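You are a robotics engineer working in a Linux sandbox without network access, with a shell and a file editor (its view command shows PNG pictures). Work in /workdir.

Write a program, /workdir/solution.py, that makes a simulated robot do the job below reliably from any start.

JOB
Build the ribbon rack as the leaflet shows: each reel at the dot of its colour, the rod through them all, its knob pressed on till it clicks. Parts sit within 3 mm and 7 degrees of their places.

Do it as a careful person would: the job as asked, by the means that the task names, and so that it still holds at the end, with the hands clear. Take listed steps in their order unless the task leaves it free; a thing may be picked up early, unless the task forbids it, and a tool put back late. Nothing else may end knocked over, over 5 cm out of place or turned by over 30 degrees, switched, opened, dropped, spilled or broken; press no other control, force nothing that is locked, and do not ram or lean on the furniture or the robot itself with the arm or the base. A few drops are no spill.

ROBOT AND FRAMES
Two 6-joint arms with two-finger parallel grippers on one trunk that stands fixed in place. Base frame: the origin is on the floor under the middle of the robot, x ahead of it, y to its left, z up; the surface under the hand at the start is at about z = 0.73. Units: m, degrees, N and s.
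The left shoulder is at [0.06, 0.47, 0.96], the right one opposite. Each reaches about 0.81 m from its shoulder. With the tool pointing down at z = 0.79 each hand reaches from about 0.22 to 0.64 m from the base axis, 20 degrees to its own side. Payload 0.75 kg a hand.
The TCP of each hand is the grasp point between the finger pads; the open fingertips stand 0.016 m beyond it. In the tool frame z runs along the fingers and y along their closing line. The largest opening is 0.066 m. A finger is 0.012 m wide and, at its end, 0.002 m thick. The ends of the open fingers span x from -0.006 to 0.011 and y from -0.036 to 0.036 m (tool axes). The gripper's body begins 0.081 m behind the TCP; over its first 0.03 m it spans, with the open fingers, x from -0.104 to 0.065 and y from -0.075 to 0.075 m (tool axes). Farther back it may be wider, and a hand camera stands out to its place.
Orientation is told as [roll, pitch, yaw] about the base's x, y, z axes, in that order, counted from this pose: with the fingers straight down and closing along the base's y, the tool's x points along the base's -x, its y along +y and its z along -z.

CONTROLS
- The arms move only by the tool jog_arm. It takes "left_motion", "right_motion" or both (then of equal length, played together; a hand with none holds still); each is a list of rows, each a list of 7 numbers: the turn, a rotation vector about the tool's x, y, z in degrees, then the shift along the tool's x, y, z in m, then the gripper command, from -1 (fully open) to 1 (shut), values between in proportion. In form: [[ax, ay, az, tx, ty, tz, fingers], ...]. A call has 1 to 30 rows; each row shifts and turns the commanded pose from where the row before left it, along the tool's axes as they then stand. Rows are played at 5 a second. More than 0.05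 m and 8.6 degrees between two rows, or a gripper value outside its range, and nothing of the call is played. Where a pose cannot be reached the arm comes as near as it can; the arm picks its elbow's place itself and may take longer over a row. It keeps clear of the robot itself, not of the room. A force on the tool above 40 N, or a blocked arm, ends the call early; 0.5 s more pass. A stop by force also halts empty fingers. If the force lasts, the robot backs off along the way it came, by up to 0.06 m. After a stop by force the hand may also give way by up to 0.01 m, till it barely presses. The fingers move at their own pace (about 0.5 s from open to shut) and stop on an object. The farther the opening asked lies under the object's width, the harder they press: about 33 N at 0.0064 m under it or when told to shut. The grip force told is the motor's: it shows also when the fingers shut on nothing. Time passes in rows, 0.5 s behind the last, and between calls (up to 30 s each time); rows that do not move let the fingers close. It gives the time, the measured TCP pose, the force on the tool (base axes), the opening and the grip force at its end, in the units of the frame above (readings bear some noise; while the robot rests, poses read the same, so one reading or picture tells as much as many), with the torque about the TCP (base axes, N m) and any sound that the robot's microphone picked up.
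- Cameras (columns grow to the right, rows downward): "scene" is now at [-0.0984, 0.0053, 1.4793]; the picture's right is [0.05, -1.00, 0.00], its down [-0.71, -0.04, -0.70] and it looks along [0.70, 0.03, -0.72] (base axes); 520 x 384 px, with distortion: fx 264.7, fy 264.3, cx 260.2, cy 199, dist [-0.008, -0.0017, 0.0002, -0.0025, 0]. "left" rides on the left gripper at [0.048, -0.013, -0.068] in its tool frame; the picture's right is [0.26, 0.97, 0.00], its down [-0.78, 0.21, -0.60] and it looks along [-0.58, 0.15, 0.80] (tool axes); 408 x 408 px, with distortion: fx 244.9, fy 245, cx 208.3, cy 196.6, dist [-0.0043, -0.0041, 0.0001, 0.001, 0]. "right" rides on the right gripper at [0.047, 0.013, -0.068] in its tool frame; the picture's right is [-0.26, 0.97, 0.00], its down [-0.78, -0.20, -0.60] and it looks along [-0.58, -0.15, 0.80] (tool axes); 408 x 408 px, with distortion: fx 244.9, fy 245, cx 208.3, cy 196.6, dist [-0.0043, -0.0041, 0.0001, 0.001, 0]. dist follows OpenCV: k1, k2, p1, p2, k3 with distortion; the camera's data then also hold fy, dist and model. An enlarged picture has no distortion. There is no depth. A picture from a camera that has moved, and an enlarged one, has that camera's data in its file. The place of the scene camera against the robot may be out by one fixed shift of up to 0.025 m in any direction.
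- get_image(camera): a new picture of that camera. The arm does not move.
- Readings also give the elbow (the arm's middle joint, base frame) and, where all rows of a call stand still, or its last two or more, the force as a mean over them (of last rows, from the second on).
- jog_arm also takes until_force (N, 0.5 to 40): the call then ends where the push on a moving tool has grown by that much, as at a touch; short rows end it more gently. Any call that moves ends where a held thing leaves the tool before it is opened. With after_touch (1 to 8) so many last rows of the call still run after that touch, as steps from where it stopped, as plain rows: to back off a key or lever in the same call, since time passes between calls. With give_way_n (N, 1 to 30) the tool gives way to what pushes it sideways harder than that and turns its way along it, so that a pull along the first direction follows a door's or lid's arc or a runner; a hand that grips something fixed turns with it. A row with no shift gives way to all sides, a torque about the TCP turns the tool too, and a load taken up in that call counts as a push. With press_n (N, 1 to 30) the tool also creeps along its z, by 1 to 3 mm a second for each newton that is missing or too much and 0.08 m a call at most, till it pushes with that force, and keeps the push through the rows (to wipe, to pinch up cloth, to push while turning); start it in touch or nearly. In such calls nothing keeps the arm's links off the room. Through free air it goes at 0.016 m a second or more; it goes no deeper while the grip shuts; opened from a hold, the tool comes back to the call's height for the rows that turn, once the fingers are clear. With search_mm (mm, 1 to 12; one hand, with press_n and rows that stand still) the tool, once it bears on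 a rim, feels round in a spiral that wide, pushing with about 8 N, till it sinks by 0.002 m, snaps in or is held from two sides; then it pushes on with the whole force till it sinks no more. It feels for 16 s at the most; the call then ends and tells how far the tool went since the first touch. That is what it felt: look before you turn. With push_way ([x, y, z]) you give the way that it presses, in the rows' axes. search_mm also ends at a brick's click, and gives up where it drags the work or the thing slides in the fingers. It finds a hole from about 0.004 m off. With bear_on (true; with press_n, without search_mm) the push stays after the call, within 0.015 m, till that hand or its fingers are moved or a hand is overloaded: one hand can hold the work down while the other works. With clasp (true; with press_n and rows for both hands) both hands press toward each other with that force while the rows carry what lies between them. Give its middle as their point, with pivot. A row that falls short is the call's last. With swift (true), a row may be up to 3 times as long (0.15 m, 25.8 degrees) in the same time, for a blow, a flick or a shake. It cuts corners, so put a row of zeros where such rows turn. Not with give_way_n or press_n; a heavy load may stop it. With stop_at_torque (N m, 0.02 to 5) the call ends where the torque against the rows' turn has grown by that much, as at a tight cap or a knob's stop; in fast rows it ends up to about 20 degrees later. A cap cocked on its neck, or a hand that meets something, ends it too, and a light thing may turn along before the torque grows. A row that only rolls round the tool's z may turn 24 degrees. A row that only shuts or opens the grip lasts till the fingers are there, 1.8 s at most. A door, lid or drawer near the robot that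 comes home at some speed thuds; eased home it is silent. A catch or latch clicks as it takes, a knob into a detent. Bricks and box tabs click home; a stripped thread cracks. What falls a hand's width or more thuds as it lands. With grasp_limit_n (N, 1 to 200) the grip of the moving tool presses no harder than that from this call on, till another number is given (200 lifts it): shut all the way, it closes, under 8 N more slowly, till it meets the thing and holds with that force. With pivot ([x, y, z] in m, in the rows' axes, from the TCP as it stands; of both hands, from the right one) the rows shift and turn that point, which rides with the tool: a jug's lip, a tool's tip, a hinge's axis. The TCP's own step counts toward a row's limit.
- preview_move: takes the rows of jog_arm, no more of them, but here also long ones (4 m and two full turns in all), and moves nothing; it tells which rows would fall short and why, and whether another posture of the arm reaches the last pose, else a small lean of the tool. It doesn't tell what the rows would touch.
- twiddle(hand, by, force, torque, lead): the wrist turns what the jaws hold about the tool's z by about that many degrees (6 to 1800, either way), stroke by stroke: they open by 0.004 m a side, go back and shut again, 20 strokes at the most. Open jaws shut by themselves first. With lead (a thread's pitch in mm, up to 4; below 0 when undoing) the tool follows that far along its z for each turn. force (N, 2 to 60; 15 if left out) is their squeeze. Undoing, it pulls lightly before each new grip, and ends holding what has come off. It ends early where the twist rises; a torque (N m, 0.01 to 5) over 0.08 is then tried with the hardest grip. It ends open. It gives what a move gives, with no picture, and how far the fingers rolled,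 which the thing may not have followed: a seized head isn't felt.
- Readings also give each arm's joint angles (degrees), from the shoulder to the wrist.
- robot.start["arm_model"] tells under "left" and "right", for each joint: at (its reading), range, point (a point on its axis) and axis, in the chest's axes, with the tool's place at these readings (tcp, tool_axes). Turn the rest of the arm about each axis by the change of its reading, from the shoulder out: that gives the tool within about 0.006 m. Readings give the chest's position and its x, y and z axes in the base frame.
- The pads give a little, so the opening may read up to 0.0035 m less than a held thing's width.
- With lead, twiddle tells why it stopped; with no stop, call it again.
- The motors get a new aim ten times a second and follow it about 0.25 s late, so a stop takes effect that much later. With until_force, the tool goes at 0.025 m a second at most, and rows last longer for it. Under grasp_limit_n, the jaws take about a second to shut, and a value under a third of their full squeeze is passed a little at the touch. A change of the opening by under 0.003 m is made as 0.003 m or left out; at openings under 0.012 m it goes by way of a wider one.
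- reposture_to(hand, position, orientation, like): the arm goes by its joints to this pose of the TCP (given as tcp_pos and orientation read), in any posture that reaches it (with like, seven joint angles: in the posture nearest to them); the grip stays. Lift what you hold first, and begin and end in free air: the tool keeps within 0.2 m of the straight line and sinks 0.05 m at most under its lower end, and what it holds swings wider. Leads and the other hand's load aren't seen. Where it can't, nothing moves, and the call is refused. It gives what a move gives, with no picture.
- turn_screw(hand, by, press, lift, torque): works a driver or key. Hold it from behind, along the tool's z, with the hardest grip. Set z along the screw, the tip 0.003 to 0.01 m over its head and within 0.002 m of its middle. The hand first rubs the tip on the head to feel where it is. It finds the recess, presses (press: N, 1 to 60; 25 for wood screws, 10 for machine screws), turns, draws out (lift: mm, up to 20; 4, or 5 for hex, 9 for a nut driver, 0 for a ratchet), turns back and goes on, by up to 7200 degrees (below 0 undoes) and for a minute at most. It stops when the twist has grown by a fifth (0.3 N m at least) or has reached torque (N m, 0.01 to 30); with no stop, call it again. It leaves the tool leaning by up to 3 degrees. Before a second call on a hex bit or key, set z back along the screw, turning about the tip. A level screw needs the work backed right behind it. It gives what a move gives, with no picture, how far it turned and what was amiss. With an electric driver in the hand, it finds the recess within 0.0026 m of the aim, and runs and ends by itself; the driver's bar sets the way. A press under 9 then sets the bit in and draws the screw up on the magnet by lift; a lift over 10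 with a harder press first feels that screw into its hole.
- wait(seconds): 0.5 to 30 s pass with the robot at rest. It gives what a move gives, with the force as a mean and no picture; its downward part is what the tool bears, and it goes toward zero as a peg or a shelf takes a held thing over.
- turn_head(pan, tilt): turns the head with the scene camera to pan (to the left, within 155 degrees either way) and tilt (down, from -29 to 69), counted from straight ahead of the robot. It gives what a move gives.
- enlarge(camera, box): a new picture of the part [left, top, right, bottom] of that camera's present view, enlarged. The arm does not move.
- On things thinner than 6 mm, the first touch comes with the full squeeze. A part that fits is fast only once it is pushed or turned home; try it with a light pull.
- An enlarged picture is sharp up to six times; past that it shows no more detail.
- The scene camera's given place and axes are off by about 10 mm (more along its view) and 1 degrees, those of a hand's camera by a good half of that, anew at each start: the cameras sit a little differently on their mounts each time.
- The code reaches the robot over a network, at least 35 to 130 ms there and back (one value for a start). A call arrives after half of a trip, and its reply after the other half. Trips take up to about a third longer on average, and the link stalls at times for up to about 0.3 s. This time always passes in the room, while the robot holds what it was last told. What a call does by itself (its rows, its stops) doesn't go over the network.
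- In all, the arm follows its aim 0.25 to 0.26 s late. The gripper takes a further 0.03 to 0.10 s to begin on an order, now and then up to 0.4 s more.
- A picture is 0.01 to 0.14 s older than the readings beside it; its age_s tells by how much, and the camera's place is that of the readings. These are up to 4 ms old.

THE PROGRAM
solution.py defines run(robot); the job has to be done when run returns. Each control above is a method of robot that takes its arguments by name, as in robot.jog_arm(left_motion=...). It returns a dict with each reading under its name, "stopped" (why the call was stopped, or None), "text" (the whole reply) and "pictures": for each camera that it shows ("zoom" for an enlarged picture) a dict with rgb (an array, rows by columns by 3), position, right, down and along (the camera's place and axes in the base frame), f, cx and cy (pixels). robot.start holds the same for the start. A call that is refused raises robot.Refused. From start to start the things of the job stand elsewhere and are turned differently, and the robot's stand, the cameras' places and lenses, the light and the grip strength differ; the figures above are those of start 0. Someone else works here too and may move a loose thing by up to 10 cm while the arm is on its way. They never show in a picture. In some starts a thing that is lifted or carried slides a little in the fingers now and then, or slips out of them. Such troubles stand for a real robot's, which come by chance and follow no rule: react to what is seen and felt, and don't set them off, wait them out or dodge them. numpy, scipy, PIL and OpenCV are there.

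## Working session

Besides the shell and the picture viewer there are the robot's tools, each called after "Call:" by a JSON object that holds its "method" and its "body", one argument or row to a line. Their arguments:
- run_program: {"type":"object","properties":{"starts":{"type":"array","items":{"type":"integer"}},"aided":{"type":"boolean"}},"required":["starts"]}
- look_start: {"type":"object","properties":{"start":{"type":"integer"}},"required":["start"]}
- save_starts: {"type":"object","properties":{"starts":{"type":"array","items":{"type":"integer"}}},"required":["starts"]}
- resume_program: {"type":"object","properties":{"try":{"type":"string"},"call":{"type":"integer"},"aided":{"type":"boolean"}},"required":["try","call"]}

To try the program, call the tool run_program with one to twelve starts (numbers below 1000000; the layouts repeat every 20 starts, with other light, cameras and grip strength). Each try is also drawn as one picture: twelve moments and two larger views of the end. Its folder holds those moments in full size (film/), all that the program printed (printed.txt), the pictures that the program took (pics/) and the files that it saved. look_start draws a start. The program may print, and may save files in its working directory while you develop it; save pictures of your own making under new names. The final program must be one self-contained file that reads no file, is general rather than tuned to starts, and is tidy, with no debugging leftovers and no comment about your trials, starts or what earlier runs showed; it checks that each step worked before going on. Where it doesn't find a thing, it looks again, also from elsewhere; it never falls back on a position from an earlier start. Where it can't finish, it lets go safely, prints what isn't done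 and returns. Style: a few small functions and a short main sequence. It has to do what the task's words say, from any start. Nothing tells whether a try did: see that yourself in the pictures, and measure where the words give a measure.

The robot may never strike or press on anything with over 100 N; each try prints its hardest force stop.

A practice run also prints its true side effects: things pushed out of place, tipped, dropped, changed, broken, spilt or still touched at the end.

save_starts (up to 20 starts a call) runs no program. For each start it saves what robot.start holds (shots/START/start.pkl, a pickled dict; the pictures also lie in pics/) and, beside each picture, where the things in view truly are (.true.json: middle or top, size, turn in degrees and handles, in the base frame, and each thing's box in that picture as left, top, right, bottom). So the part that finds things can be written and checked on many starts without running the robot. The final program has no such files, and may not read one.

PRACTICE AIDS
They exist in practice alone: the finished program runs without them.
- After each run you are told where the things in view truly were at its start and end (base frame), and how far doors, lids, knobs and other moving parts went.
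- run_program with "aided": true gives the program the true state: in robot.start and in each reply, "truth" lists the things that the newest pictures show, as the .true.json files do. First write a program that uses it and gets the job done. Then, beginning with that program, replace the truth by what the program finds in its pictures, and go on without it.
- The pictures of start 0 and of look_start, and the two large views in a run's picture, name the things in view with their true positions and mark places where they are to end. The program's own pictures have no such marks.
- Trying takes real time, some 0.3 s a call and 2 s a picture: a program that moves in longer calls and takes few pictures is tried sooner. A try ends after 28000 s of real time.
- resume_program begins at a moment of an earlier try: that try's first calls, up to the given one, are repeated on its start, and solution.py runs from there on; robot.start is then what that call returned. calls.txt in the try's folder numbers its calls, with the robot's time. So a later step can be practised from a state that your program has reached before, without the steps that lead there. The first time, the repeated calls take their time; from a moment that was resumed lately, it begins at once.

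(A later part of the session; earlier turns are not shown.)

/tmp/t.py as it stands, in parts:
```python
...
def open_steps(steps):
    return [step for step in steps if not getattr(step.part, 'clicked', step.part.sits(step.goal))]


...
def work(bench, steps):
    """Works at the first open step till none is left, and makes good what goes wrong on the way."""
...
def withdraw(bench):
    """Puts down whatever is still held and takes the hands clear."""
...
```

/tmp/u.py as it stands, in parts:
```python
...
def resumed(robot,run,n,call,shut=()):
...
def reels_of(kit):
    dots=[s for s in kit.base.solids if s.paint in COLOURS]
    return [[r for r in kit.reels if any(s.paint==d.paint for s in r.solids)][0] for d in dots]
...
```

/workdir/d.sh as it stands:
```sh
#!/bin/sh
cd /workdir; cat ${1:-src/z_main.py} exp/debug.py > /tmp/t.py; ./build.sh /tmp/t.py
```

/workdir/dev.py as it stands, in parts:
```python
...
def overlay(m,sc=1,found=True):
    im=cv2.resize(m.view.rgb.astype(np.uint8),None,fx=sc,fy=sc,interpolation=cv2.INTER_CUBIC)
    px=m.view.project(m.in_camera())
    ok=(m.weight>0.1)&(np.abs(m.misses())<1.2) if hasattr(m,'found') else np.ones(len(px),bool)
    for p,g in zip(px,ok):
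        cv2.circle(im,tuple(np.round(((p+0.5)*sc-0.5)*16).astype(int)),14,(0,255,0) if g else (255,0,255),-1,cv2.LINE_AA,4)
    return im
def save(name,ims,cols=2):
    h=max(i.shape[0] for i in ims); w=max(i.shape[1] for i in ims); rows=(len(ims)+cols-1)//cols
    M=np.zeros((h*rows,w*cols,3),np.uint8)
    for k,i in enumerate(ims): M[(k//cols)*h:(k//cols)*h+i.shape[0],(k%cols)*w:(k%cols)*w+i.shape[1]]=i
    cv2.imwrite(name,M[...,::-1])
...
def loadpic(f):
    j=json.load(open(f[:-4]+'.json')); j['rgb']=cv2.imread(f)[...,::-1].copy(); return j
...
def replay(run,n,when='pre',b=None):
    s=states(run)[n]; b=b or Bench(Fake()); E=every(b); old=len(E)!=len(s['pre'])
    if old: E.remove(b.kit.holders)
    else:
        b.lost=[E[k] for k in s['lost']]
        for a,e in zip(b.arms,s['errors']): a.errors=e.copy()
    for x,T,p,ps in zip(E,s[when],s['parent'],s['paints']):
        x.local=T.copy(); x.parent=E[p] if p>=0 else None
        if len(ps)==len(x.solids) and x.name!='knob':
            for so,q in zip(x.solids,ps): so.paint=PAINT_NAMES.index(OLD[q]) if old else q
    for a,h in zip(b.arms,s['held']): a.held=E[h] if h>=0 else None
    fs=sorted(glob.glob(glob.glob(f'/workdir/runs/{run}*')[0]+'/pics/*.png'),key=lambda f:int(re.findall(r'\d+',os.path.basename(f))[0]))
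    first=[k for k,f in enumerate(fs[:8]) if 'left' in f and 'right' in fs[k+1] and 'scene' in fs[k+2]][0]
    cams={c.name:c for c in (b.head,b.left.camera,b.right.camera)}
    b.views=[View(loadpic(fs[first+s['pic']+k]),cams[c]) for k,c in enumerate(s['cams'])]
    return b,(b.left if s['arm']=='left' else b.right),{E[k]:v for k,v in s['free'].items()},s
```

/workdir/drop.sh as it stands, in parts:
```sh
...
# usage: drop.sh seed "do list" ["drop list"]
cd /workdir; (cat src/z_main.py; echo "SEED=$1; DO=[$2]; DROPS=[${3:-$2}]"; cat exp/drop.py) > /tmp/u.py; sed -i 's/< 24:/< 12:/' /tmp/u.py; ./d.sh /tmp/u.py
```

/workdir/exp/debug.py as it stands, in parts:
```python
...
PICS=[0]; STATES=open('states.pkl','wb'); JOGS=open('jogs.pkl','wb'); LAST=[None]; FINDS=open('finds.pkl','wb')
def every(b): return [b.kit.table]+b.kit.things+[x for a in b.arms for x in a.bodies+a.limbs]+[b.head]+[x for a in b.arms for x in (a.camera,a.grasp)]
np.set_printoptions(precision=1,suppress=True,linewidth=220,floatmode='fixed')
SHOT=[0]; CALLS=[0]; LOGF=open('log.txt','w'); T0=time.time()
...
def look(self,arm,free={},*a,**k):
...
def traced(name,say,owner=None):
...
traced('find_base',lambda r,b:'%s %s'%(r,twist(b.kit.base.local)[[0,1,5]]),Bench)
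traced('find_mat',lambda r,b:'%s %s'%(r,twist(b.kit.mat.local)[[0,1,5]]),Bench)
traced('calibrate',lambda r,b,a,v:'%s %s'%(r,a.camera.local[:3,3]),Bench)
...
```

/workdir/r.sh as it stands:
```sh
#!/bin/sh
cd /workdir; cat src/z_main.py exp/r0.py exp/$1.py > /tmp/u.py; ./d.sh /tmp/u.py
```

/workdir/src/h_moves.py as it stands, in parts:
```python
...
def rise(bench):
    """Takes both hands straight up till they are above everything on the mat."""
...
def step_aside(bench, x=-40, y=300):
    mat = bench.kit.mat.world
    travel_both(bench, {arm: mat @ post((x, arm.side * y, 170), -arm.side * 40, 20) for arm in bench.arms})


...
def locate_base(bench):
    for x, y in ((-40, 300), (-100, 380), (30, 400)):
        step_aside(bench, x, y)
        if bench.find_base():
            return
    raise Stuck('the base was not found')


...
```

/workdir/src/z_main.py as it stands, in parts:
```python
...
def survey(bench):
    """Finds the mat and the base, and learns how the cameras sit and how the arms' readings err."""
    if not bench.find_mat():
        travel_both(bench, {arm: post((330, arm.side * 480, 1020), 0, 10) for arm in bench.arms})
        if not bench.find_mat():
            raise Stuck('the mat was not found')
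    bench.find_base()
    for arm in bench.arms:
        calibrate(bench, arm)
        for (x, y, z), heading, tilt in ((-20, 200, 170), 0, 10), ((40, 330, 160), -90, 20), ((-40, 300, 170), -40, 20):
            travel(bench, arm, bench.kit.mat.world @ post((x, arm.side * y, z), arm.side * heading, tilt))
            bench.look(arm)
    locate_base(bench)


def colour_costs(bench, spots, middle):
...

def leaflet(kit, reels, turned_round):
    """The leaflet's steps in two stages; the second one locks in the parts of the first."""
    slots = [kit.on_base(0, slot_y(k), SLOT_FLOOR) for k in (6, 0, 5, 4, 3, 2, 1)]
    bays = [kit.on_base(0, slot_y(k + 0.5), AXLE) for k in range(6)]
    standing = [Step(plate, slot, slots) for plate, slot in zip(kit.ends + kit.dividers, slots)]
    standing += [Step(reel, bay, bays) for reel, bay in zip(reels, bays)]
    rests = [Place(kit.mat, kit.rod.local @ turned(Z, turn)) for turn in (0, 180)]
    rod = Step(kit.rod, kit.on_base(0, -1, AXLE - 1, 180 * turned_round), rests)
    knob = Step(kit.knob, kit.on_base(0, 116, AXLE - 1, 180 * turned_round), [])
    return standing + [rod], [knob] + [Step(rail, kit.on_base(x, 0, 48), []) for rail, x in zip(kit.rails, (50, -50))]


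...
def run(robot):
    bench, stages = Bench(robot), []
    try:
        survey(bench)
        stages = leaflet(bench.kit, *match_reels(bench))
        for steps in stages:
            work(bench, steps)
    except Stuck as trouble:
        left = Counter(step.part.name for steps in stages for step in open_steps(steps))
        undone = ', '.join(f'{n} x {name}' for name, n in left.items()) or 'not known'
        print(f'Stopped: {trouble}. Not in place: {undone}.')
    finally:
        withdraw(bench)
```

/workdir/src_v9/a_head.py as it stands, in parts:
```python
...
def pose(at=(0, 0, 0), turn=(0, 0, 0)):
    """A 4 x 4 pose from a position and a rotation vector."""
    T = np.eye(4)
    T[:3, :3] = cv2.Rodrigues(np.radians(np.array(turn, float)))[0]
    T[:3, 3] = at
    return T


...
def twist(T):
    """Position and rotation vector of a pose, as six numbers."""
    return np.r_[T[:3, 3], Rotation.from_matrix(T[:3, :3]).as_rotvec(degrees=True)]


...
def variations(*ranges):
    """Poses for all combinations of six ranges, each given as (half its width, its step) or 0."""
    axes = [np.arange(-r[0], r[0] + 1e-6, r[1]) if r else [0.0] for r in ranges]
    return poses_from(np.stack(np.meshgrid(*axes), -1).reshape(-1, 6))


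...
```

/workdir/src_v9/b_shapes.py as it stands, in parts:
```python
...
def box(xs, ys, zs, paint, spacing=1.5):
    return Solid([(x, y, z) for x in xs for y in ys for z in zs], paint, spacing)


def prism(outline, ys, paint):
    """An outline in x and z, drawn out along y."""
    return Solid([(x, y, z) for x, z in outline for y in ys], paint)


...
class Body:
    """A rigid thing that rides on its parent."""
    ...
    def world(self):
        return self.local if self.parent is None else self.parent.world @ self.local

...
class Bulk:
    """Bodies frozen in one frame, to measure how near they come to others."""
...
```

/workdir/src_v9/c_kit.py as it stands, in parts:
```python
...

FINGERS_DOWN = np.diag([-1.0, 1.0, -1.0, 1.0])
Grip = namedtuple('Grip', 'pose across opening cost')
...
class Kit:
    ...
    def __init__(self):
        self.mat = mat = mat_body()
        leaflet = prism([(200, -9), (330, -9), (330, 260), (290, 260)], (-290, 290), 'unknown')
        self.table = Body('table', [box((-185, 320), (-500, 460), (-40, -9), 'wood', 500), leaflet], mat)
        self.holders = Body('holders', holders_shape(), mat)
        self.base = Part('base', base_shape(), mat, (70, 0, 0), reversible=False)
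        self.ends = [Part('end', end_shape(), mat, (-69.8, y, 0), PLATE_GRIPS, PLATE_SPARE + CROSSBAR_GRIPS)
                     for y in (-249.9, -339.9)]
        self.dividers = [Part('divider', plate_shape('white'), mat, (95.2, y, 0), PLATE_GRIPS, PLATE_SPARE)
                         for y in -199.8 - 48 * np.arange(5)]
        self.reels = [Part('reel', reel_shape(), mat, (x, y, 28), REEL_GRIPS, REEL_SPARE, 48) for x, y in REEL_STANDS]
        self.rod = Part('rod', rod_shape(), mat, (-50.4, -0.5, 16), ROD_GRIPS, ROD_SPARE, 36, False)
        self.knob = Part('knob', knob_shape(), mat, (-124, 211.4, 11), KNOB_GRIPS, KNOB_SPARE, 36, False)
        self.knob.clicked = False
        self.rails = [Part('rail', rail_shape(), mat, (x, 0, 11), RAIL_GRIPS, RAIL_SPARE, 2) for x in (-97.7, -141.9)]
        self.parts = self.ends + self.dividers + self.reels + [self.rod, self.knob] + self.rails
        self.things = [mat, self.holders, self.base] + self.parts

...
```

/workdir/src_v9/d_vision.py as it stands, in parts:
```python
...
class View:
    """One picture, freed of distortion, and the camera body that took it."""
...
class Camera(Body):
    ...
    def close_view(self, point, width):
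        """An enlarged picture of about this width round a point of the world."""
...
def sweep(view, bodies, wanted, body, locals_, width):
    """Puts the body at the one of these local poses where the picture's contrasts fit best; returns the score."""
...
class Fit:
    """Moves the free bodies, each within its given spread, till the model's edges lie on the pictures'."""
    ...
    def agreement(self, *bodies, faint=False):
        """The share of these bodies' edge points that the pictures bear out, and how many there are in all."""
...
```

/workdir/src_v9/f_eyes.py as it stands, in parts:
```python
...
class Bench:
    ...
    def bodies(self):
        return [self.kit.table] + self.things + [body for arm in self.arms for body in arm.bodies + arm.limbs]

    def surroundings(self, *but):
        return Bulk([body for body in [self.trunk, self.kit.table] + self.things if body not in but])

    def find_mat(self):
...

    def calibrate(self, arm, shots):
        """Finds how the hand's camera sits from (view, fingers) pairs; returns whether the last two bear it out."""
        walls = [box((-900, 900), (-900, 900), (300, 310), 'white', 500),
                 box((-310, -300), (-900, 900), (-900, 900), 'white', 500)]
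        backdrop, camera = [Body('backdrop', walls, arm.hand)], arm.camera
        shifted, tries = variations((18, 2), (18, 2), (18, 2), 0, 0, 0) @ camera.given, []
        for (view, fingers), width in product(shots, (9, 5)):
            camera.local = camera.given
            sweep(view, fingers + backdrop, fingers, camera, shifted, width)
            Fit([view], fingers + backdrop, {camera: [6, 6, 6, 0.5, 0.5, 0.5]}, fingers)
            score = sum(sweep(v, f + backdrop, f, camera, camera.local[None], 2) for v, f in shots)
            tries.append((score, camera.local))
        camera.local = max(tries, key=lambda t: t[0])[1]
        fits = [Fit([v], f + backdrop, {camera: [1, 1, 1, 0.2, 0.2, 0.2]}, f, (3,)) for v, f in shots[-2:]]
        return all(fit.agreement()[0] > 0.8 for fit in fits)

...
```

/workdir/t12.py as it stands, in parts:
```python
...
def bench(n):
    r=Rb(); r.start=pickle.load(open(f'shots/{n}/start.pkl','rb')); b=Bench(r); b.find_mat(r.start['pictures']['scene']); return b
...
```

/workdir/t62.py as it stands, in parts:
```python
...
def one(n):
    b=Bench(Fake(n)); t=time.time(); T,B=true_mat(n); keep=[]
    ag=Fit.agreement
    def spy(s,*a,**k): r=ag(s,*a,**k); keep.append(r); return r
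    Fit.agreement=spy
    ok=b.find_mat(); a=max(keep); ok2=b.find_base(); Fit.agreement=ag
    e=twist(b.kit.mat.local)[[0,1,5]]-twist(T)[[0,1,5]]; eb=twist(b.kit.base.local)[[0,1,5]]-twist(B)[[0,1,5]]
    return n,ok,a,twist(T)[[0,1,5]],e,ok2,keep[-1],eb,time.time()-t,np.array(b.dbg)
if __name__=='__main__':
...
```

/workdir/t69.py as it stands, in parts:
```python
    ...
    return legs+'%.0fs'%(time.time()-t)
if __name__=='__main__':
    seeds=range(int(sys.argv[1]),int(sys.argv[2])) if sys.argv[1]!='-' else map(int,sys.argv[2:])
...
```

View /workdir/pics/leaf3.png

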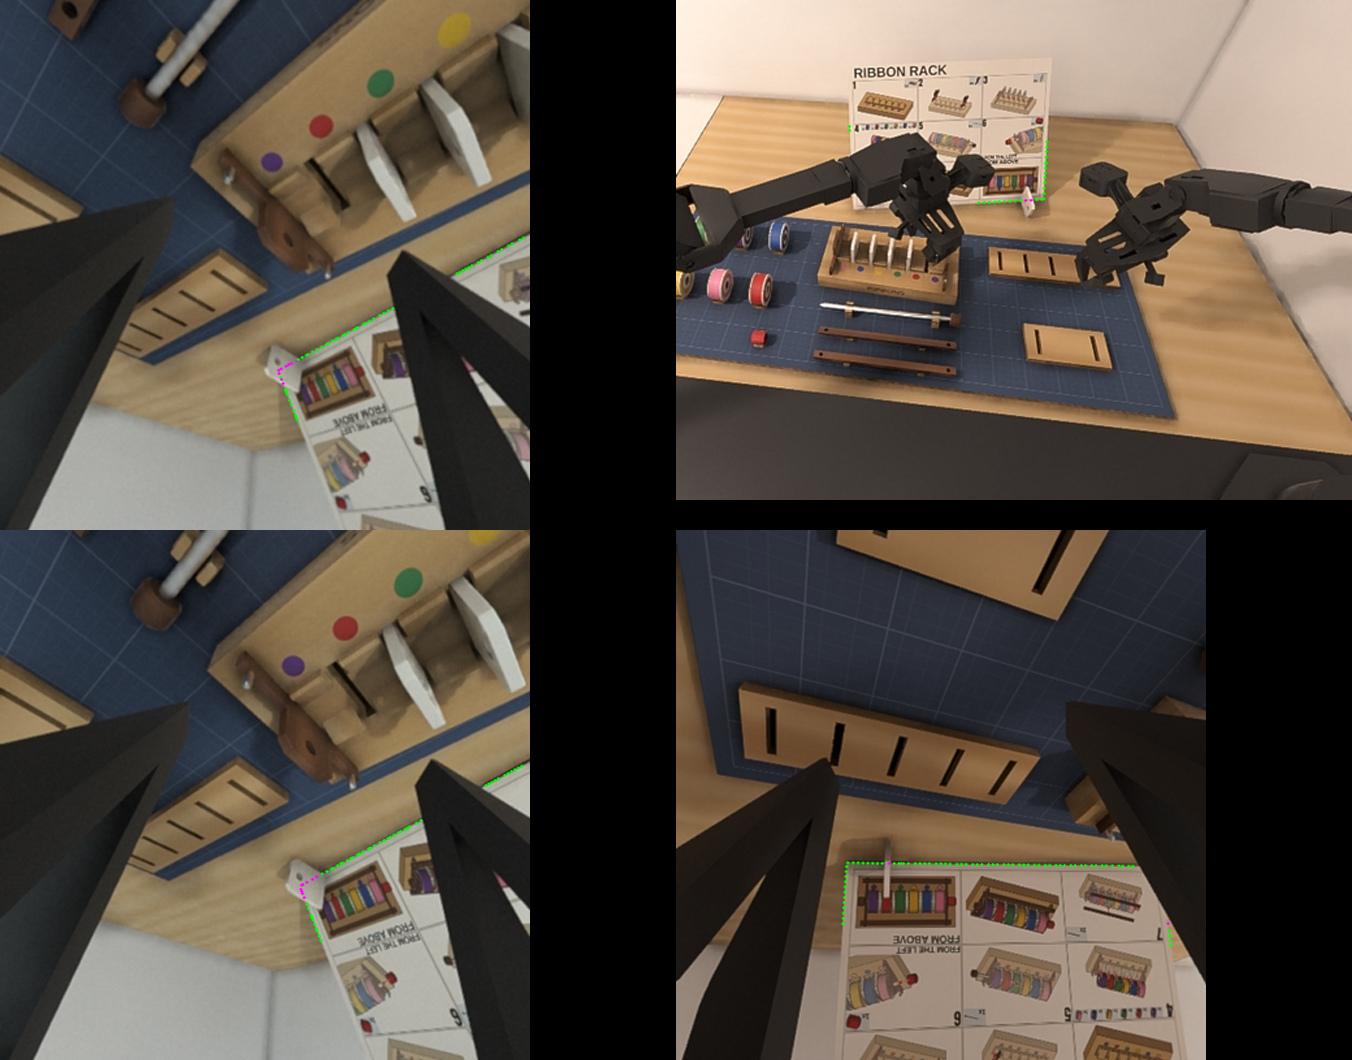

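```bash
cd /workdir && rm -rf src_v10 && cp -r src src_v10 && python3 - <<'E'
def sub(p,a,b):
    s=open(p).read(); assert s.count(a)==1,(p,a,s.count(a)); open(p,'w').write(s.replace(a,b))
sub('src/c_kit.py','''        leaflet = prism([(200, -9), (330, -9), (330, 260), (290, 260)], (-290, 290), 'unknown')
        self.table = Body('table', [box((-185, 320), (-500, 460), (-40, -9), 'wood', 500), leaflet], mat)
''','''        self.table = Body('table', [box((-185, 400), (-500, 460), (-40, -9), 'wood', 500)], mat)
        self.leaflet = Body('leaflet', leaflet_shape(), mat, pose((200, 0, -9)))
''')
sub('src/c_kit.py','''FINGERS_DOWN =''','''def leaflet_shape():
    """The leaning board; its print and the room behind it are unknown."""
    return [prism([(0, 6), (10, 0), (158, 257), (148, 263)], (-209, 209), 'white'),
            prism([(5.5, 16), (148, 264), (180, 0), (20, 0)], (-197, 197), 'unknown')]


FINGERS_DOWN =''')
sub('src/f_eyes.py','''        return [self.kit.table] + self.things + [body for arm in self.arms for body in arm.bodies + arm.limbs]
''','''        arms = [body for arm in self.arms for body in arm.bodies + arm.limbs]
        return [self.kit.table, self.kit.leaflet] + self.things + arms
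''')
sub('src/f_eyes.py','''        return Bulk([body for body in [self.trunk, self.kit.table] + self.things if body not in but])
''','''        return Bulk([body for body in [self.trunk, self.kit.table, self.kit.leaflet] + self.things if body not in but])
''')
sub('src/f_eyes.py','''    def calibrate(self, arm, shots):''','''    def find_leaflet(self):
        """Sweeps for the leaflet behind the mat; unless it is found, it counts as standing right at the mat's edge."""
        leaflet, nearest = self.kit.leaflet, self.kit.leaflet.local
        view, leaflet.local = self.head.close_view(leaflet.world[:3, 3], 750), pose(55 * X) @ nearest
        for ranges, width in (((72, 6), (160, 8), (20, 2)), 4), (((12, 2), (16, 2), (3, 1)), 2.5):
            slides = leaflet.local @ variations(*ranges[:2], 0, 0, 0, ranges[2])
            sweep(view, self.bodies, [leaflet], leaflet, slides, width)
        if Fit([view], self.bodies, {leaflet: [5, 5, 0, 0, 0, 3]}, [leaflet], (7, 4, 3)).agreement()[0] < 0.4:
            leaflet.local = nearest

    def calibrate(self, arm, shots):''')
sub('src/z_main.py','''            bench.look(arm)
    locate_base(bench)
''','''            bench.look(arm)
    locate_base(bench)
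    bench.find_leaflet()
''')
sub('src/z_main.py','''"""Finds the mat and the base, and learns how''','''"""Finds the mat, the base and the leaflet, and learns how''')
sub('src/z_main.py','def leaflet(kit, reels','def leaflet_steps(kit, reels')
sub('src/z_main.py','stages = leaflet(bench.kit','stages = leaflet_steps(bench.kit')
sub('dev.py',"for x in (a.camera,a.grasp)]\n","for x in (a.camera,a.grasp)]+[b.kit.leaflet]\n")
sub('dev.py',"old=len(E)!=len(s['pre'])","old=len(E)-1>len(s['pre'])")
sub('exp/debug.py',"for x in (a.camera,a.grasp)]\n","for x in (a.camera,a.grasp)]+[b.kit.leaflet]\n")
sub('exp/debug.py',"traced('find_mat'","traced('find_leaflet',lambda r,b:'%s'%twist(b.kit.leaflet.local)[[0,1,5]],Bench)\ntraced('find_mat'")
E
grep -n 'leaflet(' exp/r0.py t5[36].py t6[19].py; sed -i 's/\bleaflet(/leaflet_steps(/' exp/r0.py t53.py t56.py t61.py t69.py
cat > t73.py <<'E'
"""find_leaflet on the survey's last zoom of saved runs"""
from dev import *
from multiprocessing import Pool
import time
def setup(run,b=None):
    b,arm,free,s=replay(run,6,'post')
    fs=sorted(glob.glob(f'runs/{run}/pics/*.png'),key=lambda f:int(re.findall(r'\d+',os.path.basename(f))[0]))
    zooms=[f for f in fs if 'zoom' in f]; v=View(loadpic(zooms[1]),b.head)
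    b.head.close_view=lambda *a:v
    return b,v
def one(run):
    b,v=setup(run); keep=[]; ag=Fit.agreement; t=time.time()
    def spy(s,*a,**k): r=ag(s,*a,**k); keep.append((r,s)); return r
    Fit.agreement=spy; b.find_leaflet(); Fit.agreement=ag
    return run,twist(b.kit.leaflet.local)[[0,1,5]],keep[-1][0],time.time()-t,overlay(keep[-1][1].marks[0],.6) if keep[-1][1].marks else v.rgb.astype(np.uint8)
if __name__=='__main__':
    runs=sorted((os.path.basename(r) for r in glob.glob('runs/05[5-8]_start*')),key=lambda r:int(r.split('start')[1])%20)
    with Pool(2) as p: R=p.map(one,runs,1)
    for r in R: print(r[0],r[1].round(),'%.2f %d'%r[2],'%.1fs'%r[3])
    save('pics/leaf4.png',[r[4] for r in R[::2]],5)
E
OMP_NUM_THREADS=1 python3 t73.py
```

```text
t53.py:10:    for step in sum(leaflet(kit,reels[::-1] if rev else reels,rev),[]):
t56.py:8:    steps=sum(leaflet(kit,reels[::-1] if rev else reels,rev),[])
057_start240 [194.  64.  -0.] 1.00 57 0.2s
056_start220 [193.  63.  -0.] 1.00 60 0.2s
056_start221 [197.  87.  -0.] 1.00 90 0.2s
057_start241 [197.  88.  -0.] 1.00 90 0.2s
058_start261 [197.  89.  -0.] 1.00 95 0.2s
057_start222 [221.  23.   4.] 0.83 92 0.2s
056_start222 [221.  23.   4.] 0.83 92 0.2s
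057_start243 [242. -36.   4.] 1.00 86 0.3s
056_start223 [242. -36.   4.] 1.00 98 0.3s
055_start323 [243. -36.   5.] 1.00 93 0.2s
056_start224 [222. -13.  -0.] 0.99 95 0.2s
055_start324 [222. -13.   0.] 1.00 92 0.2s
058_start244 [222. -13.  -0.] 0.99 97 0.4s
055_start304 [222. -12.  -0.] 1.00 92 0.2s
055_start305 [218. -34.  -6.] 1.00 96 0.3s
058_start245 [217. -34.  -6.] 1.00 92 0.2s
056_start225 [217. -35.  -6.] 1.00 96 0.2s
058_start246 [214.  75.   6.] 0.93 105 0.2s
056_start226 [214.  75.   6.] 0.97 91 0.2s
058_start247 [196. -34.  -4.] 1.00 99 0.2s
056_start227 [197. -34.  -4.] 0.97 106 0.2s
056_start228 [216.   4.  -0.] 1.00 94 0.2s
058_start248 [217.   3.   0.] 1.00 86 0.2s
058_start249 [244.  17.   1.] 1.00 85 0.2s
056_start229 [245.  16.   1.] 0.91 94 0.2s
056_start230 [202.  60.   0.] 1.00 91 0.3s
058_start250 [203.  60.   0.] 1.00 96 0.2s
058_start251 [212. 110.   5.] 1.00 84 0.2s
056_start231 [211. 110.   5.] 1.00 98 0.2s
057_start232 [ 250. -103.   12.] 0.98 83 0.2s
058_start252 [ 249. -103.   12.] 0.99 84 0.2s
055_start212 [ 250. -103.   11.] 0.96 92 0.2s
055_start213 [216.  54.  -0.] 1.00 93 0.2s
058_start253 [214.  54.  -0.] 1.00 92 0.2s
057_start233 [214.  53.  -0.] 1.00 89 0.2s
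055_start214 [217.  21.  -5.] 0.99 97 0.2s
057_start234 [218.  20.  -5.] 1.00 94 0.2s
055_start215 [223. -30.  10.] 1.00 92 0.2s
057_start235 [225. -30.  10.] 0.96 97 0.2s
057_start236 [233. -35.   1.] 1.00 89 0.2s
055_start216 [232. -35.   1.] 1.00 86 0.2s
057_start237 [ 196. -124.   -0.] 1.00 89 0.2s
055_start217 [ 195. -125.    0.] 1.00 92 0.2s
058_start258 [212. -40.  -3.] 1.00 96 0.2s
055_start218 [212. -40.  -3.] 1.00 97 0.2s
057_start238 [214. -40.  -3.] 1.00 96 0.2s
055_start219 [232.  -5.   1.] 1.00 88 0.2s
057_start239 [232.  -6.   1.] 1.00 85 0.2s
```

View /workdir/pics/leaf4.png

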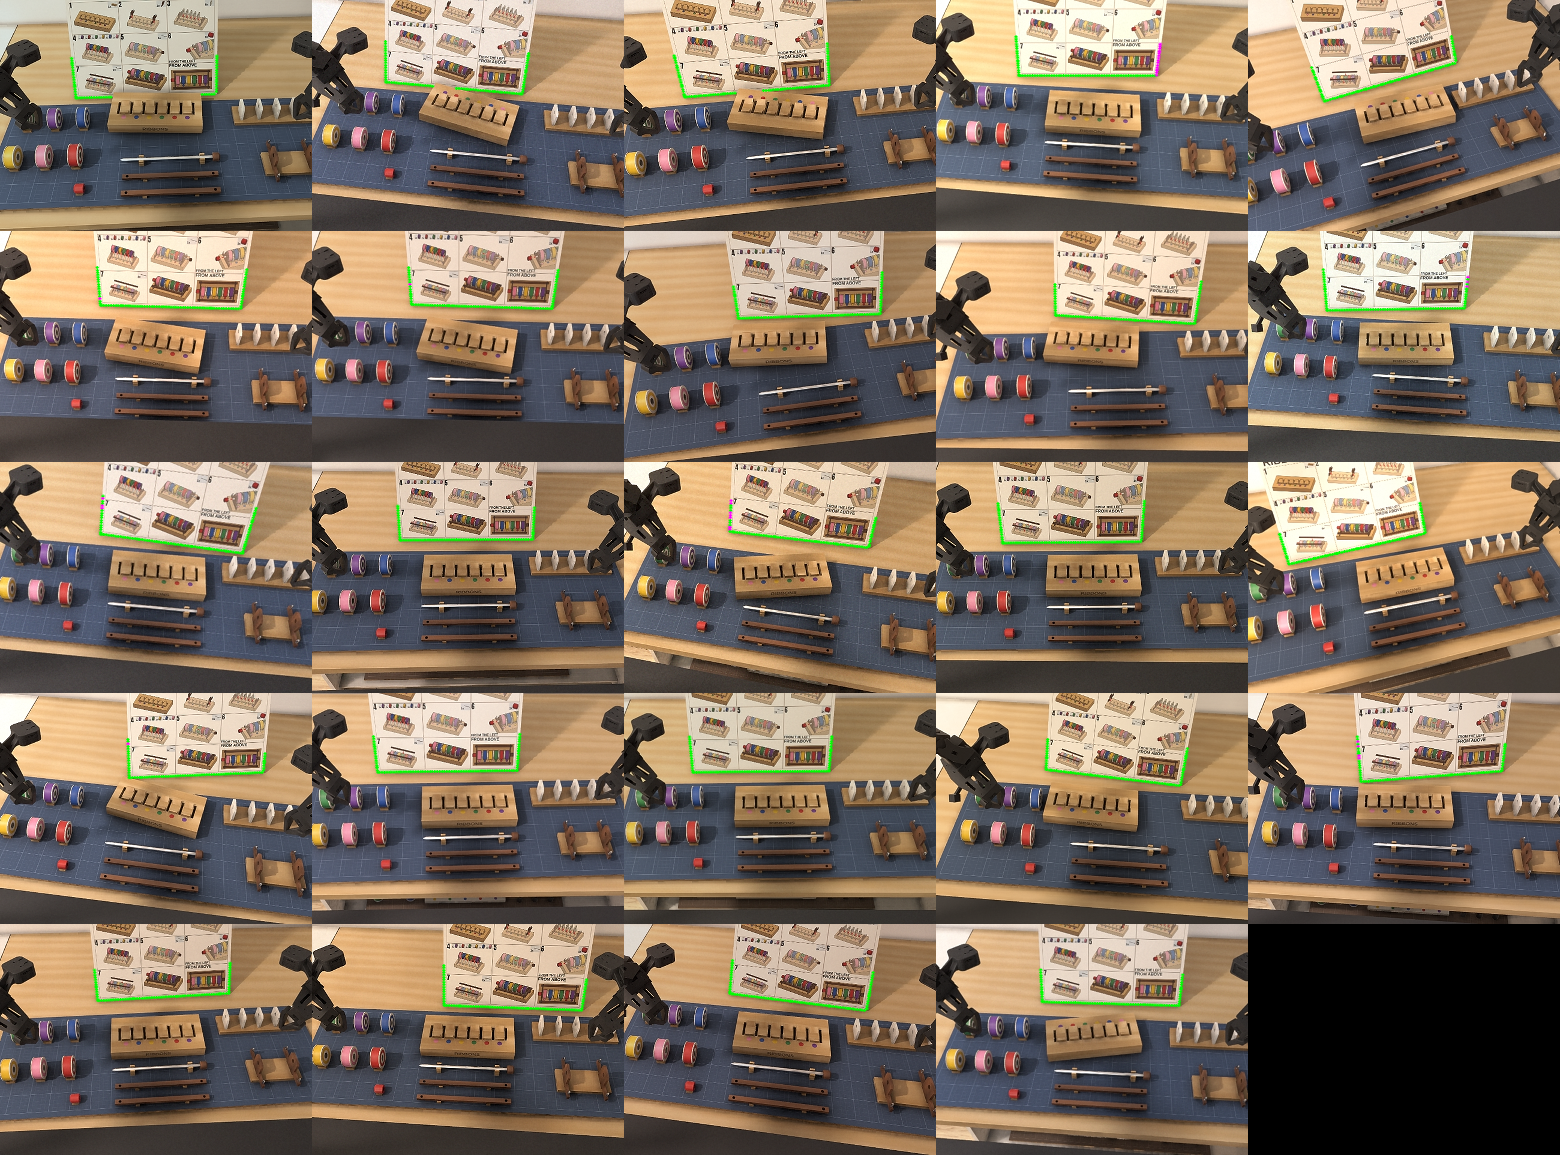

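```bash
cd /workdir && sed -i 's/,np.array(b.dbg)/,0/' t62.py && OMP_NUM_THREADS=1 timeout 500 python3 t62.py 2>&1 | tail -5; cat exp/r0.py; cat exp/r11.py | head -30
```

```text
mat range [ 380.4 -119.5   -1. ] [475.4   56.26   2.  ] err sd [13.41  7.69  0.64] max [30.46 19.91  2.32] agree [0.61 0.67 0.7  0.72] t 5.3887914031744

def resumed(robot,run,n,call,shut=()):
    import glob
    def load(name):
        f=open(glob.glob(f'/workdir/runs/{run}*/{name}.pkl')[0],'rb'); out=[]
        while True:
            try: out.append(pickle.load(f))
            except EOFError: return out
    b=Bench(robot); E=every(b); s=[s for s in load('states') if s['n']==n][0]
    for x,T,p,ps in zip(E,s['post'],s['parent'],s['paints']):
        if not any(x in a.bodies+a.limbs for a in b.arms): x.local=T.copy(); x.parent=E[p] if p>=0 else None
        for so,q in zip(x.solids,ps): so.paint=q
    for a,e,h in zip(b.arms,s['errors'],s['held']):
        a.errors=e.copy(); a.doubt=np.diag([.1,.1,.1,.2,.2,.3,1,1,.5,.1])**2; a.held=E[h] if h>=0 else None; a.reckon()
        js=[j['arms'][a.name] for j in load('jogs') if j['c']<=call and a.name in j['arms']]
        if js and np.abs(js[-1]['rows'][-1]-a.q).max()<3: a.aim=js[-1]['rows'][-1].copy()
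        a.width=0 if a.held or a.name in shut else a.opening
    return b
def reels_of(kit):
    dots=[s for s in kit.base.solids if s.paint in COLOURS]
    return [[r for r in kit.reels if any(s.paint==d.paint for s in r.solids)][0] for d in dots]
def run(robot):
    b=resumed(robot,'050_start208',181,787,shut=('right',)); kit=b.kit
    stages=leaflet(kit,reels_of(kit),False); goal=stages[2][0].goal
    b.left.way=Way(0,b.left,KNOB_GRIPS[3],np.eye(4),goal,b.left.hand.local)
    job=Delivery(b,b.left,goal); arm,backer=b.left,b.right; mouth=(0,-10,0)
    backer.press([(backer.hand.local, job.force(0, 4, 0), 5)], backer.hand.local[:3, 3]); backer.glide(backer.hand.local)
    V={'A':((0,18,0),(0,1,0)),'B':((0,18,1),(0,1,1)),'C':((0,19,0.7),(-2,1,1.5)),'D':((-0.7,18,0.5),(-3,1,2.5))}
    for n in range(5):
        for name,(a,z) in V.items():
            arm.glide(job.hand((0,40,10)),8); arm.glide(job.hand((0,24,0)),8); job.look(mouth,mouth)
            arm.settle(job.hand(a),1.0,12); m0=job.miss(mouth)
            y0=backer.hand.within(kit.rod)[:3,3]
            r=arm.glide(job.hand(z),2); m1=job.miss(mouth); y1=backer.hand.within(kit.rod)[:3,3]
            s='%s start %s end %s F %s yields %s'%(name,m0,m1,r['left_wrist_force'],y1-y0)
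            if m1[1]>7:
                r=arm.press([(arm.hand.local,job.force(0,-5,0),4)],kit.knob.world[:3,3]); s+=' press %s %s'%(job.miss(mouth),r['left_wrist_force'])
            print(s); arm.glide(job.hand((0,24,0)),4)
```

```bash
cd /workdir && OMP_NUM_THREADS=1 timeout 550 python3 t53.py 2>&1 | cut -c1-200 | tail -24
```

```text
0 mat [475.  -1.   0.]:  endR11L5 endR6 divR11L5 divR11L5 divR7 divR6 divR5 reeL10R5 reeL6 reeL5 reeL4 reeL4 reeL3 rodR3 knoL4 raiL8 raiR5 19s
1 mat [412. -11.   0.]:  endR8L4 endR5 divR8L4 divR5 divR5 divR5 divR4 reeL6 reeL5 reeL3 reeL3 reeL3 reeL3 rodR7mL3 knoL14mL8m(T16)R3(T16) raiL6 raiR4 106s
2 mat [410.  -9.   1.]:  endR8L3 endR5 divR8L3 divR5 divR5 divR5 divR4 reeL6 reeL4 reeL3 reeL3 reeL3 reeL2 rodR3 knoL5 raiL6 raiR4 18s
3 mat [ 466. -116.   -0.]:  endR7 endR5 divR5 divR4 divR4 divR4 divR4 reeL10R3 reeL12R4 reeL9R4 reeL10R4 reeL7 reeL6 rodR11mL5 knoL9mR3 raiR5 raiR4 65s
4 mat [401.  -9.  -0.]:  endR8L3 endR5 divR7L3 divR5 divR5 divR5 divR4 reeL6 reeL4 reeL3 reeL3 reeL3 reeL2 rodR3 knoL5 raiL6 raiR4(T19) 10s
5 mat [432. -21.   2.]:  endR9L3 endR5 divR9L3 divR5 divR5 divR4 divR4 reeL7R4 reeL5 reeL4 reeL3 reeL3 reeL3 rodR3 knoL5 raiR7 raiR4 12s
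6 mat [430. -55.  -0.]:  endR9L4 endR5 divR5 divR5 divR4 divR4 divR4 reeL7R4 reeL7R4 reeL5 reeL4 reeL4 reeL3 rodR3 knoL5 raiR6 raiR4 13s
7 mat [414. -49.   0.]:  endR9L4 endR5 divR5 divR5 divR4 divR4 divR4 reeL7R3 reeL7 reeL4 reeL4 reeL3 reeL3 rodR3 knoL5 raiR5 raiR4 13s
8 mat [465.  -4.   0.]:  endR10L5 endR5 divR10L5 divR10L5 divR6 divR6 divR5 reeL8 reeL6 reeL5 reeL4 reeL4 reeL3 rodR3 knoL4 raiL7 raiR5 11s
9 mat [470.  63.   1.]:  endR10L5 endR5 divR10L5 divR10L5 divR11L5 divR11L5 divR7 reeL5 reeL4 reeL3 reeL3 reeL3 reeL2 rodR4 knoL4 raiL6 raiL4 9s
10 mat [413. -14.   0.]:  endR8L4 endR5 divR8L4 divR5 divR5 divR5 divR4 reeL6 reeL5 reeL3 reeL3 reeL3 reeL3 rodR3 knoL5 raiL6 raiR4 11s
11 mat [ 464. -112.   -2.]:  endR8 endR5 divR5 divR4 divR4 divR4 divR4 reeL10R4 reeR6 reeL10R4 reeL9 reeL7 reeL5 rodR3 knoL5 raiR6 raiR4 12s
12 mat [414.  22.  -0.]:  endR8L4 endR4 divR8L4 divR8L4 divR6 divR5 divR5 reeL5 reeL4 reeL3 reeL3 reeL3 reeL2 rodR3 knoL5 raiL6 raiL4 11s
13 mat [475. -40.   1.]:  endR11L5 endR5 divR11L5 divR6 divR6 divR5 divR4 reeL10R5 reeL10R6 reeL6 reeL5 reeL4 reeL3 rodR3 knoL4 raiR7 raiR4 15s
14 mat [429. -49.   0.]:  endR9L4 endR5 divR5 divR5 divR5 divR4 divR4 reeL7R4 reeL7 reeL5 reeL4 reeL4 reeL3 rodR3 knoL5 raiR6 raiR4 14s
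15 mat [470. -54.   0.]:  endR12L6 endR5 divR7 divR6 divR5 divR4 divR4 reeL9R5 reeL9R5 reeL7 reeL5 reeL5 reeL4 rodR3 knoL4 raiR7 raiR4 14s
16 mat [408. -50.   1.]:  endR8L4 endR5 divR5 divR5 divR4 divR4 divR4 reeL7R3 reeL6 reeL4 reeL4 reeL3 reeL3 rodR3 knoL5 raiR5 raiR4 13s
17 mat [442.  55.   1.]:  endR9L4 endR5 divR9L4 divR9L4 divR9L4 divR6 divR6 reeL4 reeL3 reeL3 reeL3 reeL3 reeL2 rodR3 knoL5 raiL6 raiL4 10s
18 mat [417.  -2.  -0.]:  endR8L3 endR5 divR8L3 divR6 divR5 divR5 divR4 reeL6 reeL4 reeL3 reeL3 reeL3 reeL2 rodR3 knoL5 raiL6 raiR4 9s
19 mat [476.  57.   0.]:  endR10L5 endR5 divR11L5 divR11L5 divR11L5 divR12L6 divR7 reeL5 reeL5 reeL3 reeL3 reeL3 reeL3 rodL7mL3 knoL11mR5 raiL7 raiL5 23s
```

```bash
cd /workdir && cat > exp/r12.py <<'E'
def run(robot):
    b=resumed(robot,'057_start232',89,374); kit=b.kit
    steps=leaflet_steps(kit,reels_of(kit),False)[0][:7]
    b.lost.append(open_steps(steps)[0].part)
    rise(b); step_aside(b); b.find_leaflet()
    try: work(b,steps)
    except Stuck as e: print('stuck',e)
    withdraw(b)
E
./r.sh r12
```

```text
(no output)
```

Call:
{"method": "resume_program", "body": {
  "try": "057_start232",
  "call": 374
}}

```text
start 232: the program ran to its end; ended at 736 s after 115 calls; force stops 0; side effects: none; picture: runs/059_start232/film.png
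truly, at the start (base frame, m): ribbon rack base middle [0.504, 0.026, 0.759], turned -103.0 degrees; rack end middle [0.339, -0.226, 0.766], turned -91.0 degrees; rack end middle [0.338, -0.316, 0.766], turned -91.0 degrees; rack divider middle [0.505, -0.179, 0.766], turned -91.0 degrees; rack divider middle [0.505, -0.227, 0.766], turned -91.0 degrees; rack divider middle [0.504, -0.275, 0.766], turned -91.0 degrees; rack divider middle [0.503, -0.323, 0.766], turned -91.0 degrees; rack divider middle [0.502, -0.371, 0.766], turned -91.0 degrees; ribbon reel middle [0.378, 0.329, 0.767], turned -1.0 degrees; ribbon reel middle [0.501, 0.252, 0.767], turned -1.0 degrees; ribbon reel middle [0.379, 0.403, 0.767], turned -1.0 degrees; ribbon reel middle [0.504, 0.401, 0.767], turned -1.0 degrees; ribbon reel middle [0.376, 0.254, 0.767], turned -1.0 degrees; ribbon reel middle [0.503, 0.327, 0.767], turned -1.0 degrees; reel rod middle [0.362, 0.023, 0.755], turned 179.0 degrees; guide rail middle [0.316, 0.024, 0.75], turned -91.0 degrees
truly, at the end (base frame, m): ribbon rack base middle [0.469, 0.03, 0.759], turned -93.0 degrees; rack end middle [0.475, 0.131, 0.786], turned -93.0 degrees; rack end middle [0.463, -0.072, 0.786], turned 86.0 degrees; rack divider middle [0.473, 0.098, 0.786], turned -93.0 degrees; rack divider middle [0.471, 0.064, 0.786], turned -93.0 degrees; rack divider middle [0.469, 0.03, 0.786], turned -93.0 degrees; rack divider middle [0.467, -0.004, 0.786], turned -93.0 degrees; rack divider middle [0.465, -0.038, 0.786], turned 87.0 degrees; ribbon reel middle [0.378, 0.329, 0.767], turned -1.0 degrees; ribbon reel middle [0.501, 0.252, 0.767], turned -1.0 degrees; ribbon reel middle [0.379, 0.403, 0.767], turned -1.0 degrees; ribbon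 reel middle [0.504, 0.401, 0.767], turned -1.0 degrees; ribbon reel middle [0.376, 0.254, 0.767], turned -1.0 degrees; ribbon reel middle [0.503, 0.326, 0.767], turned -1.0 degrees; reel rod middle [0.362, 0.023, 0.755], turned 179.0 degrees; guide rail middle [0.315, 0.024, 0.75], turned -91.0 degrees
```

```bash
cd /workdir && grep -v '^  s[0-9]* c' runs/059_start232/log.txt | cut -c1-220; ./d.sh
```

```text
find_leaflet c7 500s [ 250.2 -103.0   11.5]
locate_part c40 626s divider mat [ 283.1 -261.9   22.6   10.3 -101.1   10.2] world middle [ 637.0 -253.3  756.2]
plan c40 637s divider cost 10.7 right tilt 70 across 6 at [16.0  0.0 34.8] -> mat [-124.1 -145.9   22.0   35.2   84.9  -35.2]
grasp c51 661s divider open 5.0 grip err [-1.8 -0.0  0.3 -0.0  0.2 -0.2]
put c71 691s [('divider', array([ 0.8,  0.3,  0.7, -0.2, -0.2, -0.2]))] base [55.7  7.8 -2.6]
plan c71 691s divider cost 3.0 right tilt 50 across 6 at [-10.5   0.0  42.4] -> base [  0.0 -68.0  20.0   0.0   0.0   0.0]
grasp c81 704s divider open 5.0 grip err [-0.3 -0.6  0.0 -0.0 -0.2  0.0]
put c105 747s [('divider', array([ 0.2,  0.5, -0.2,  0.4,  0.0, -0.2]))] base [55.4  8.0 -2.5]
inspect c113 757s ok
work c113 757s ok
END c115 759s
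```

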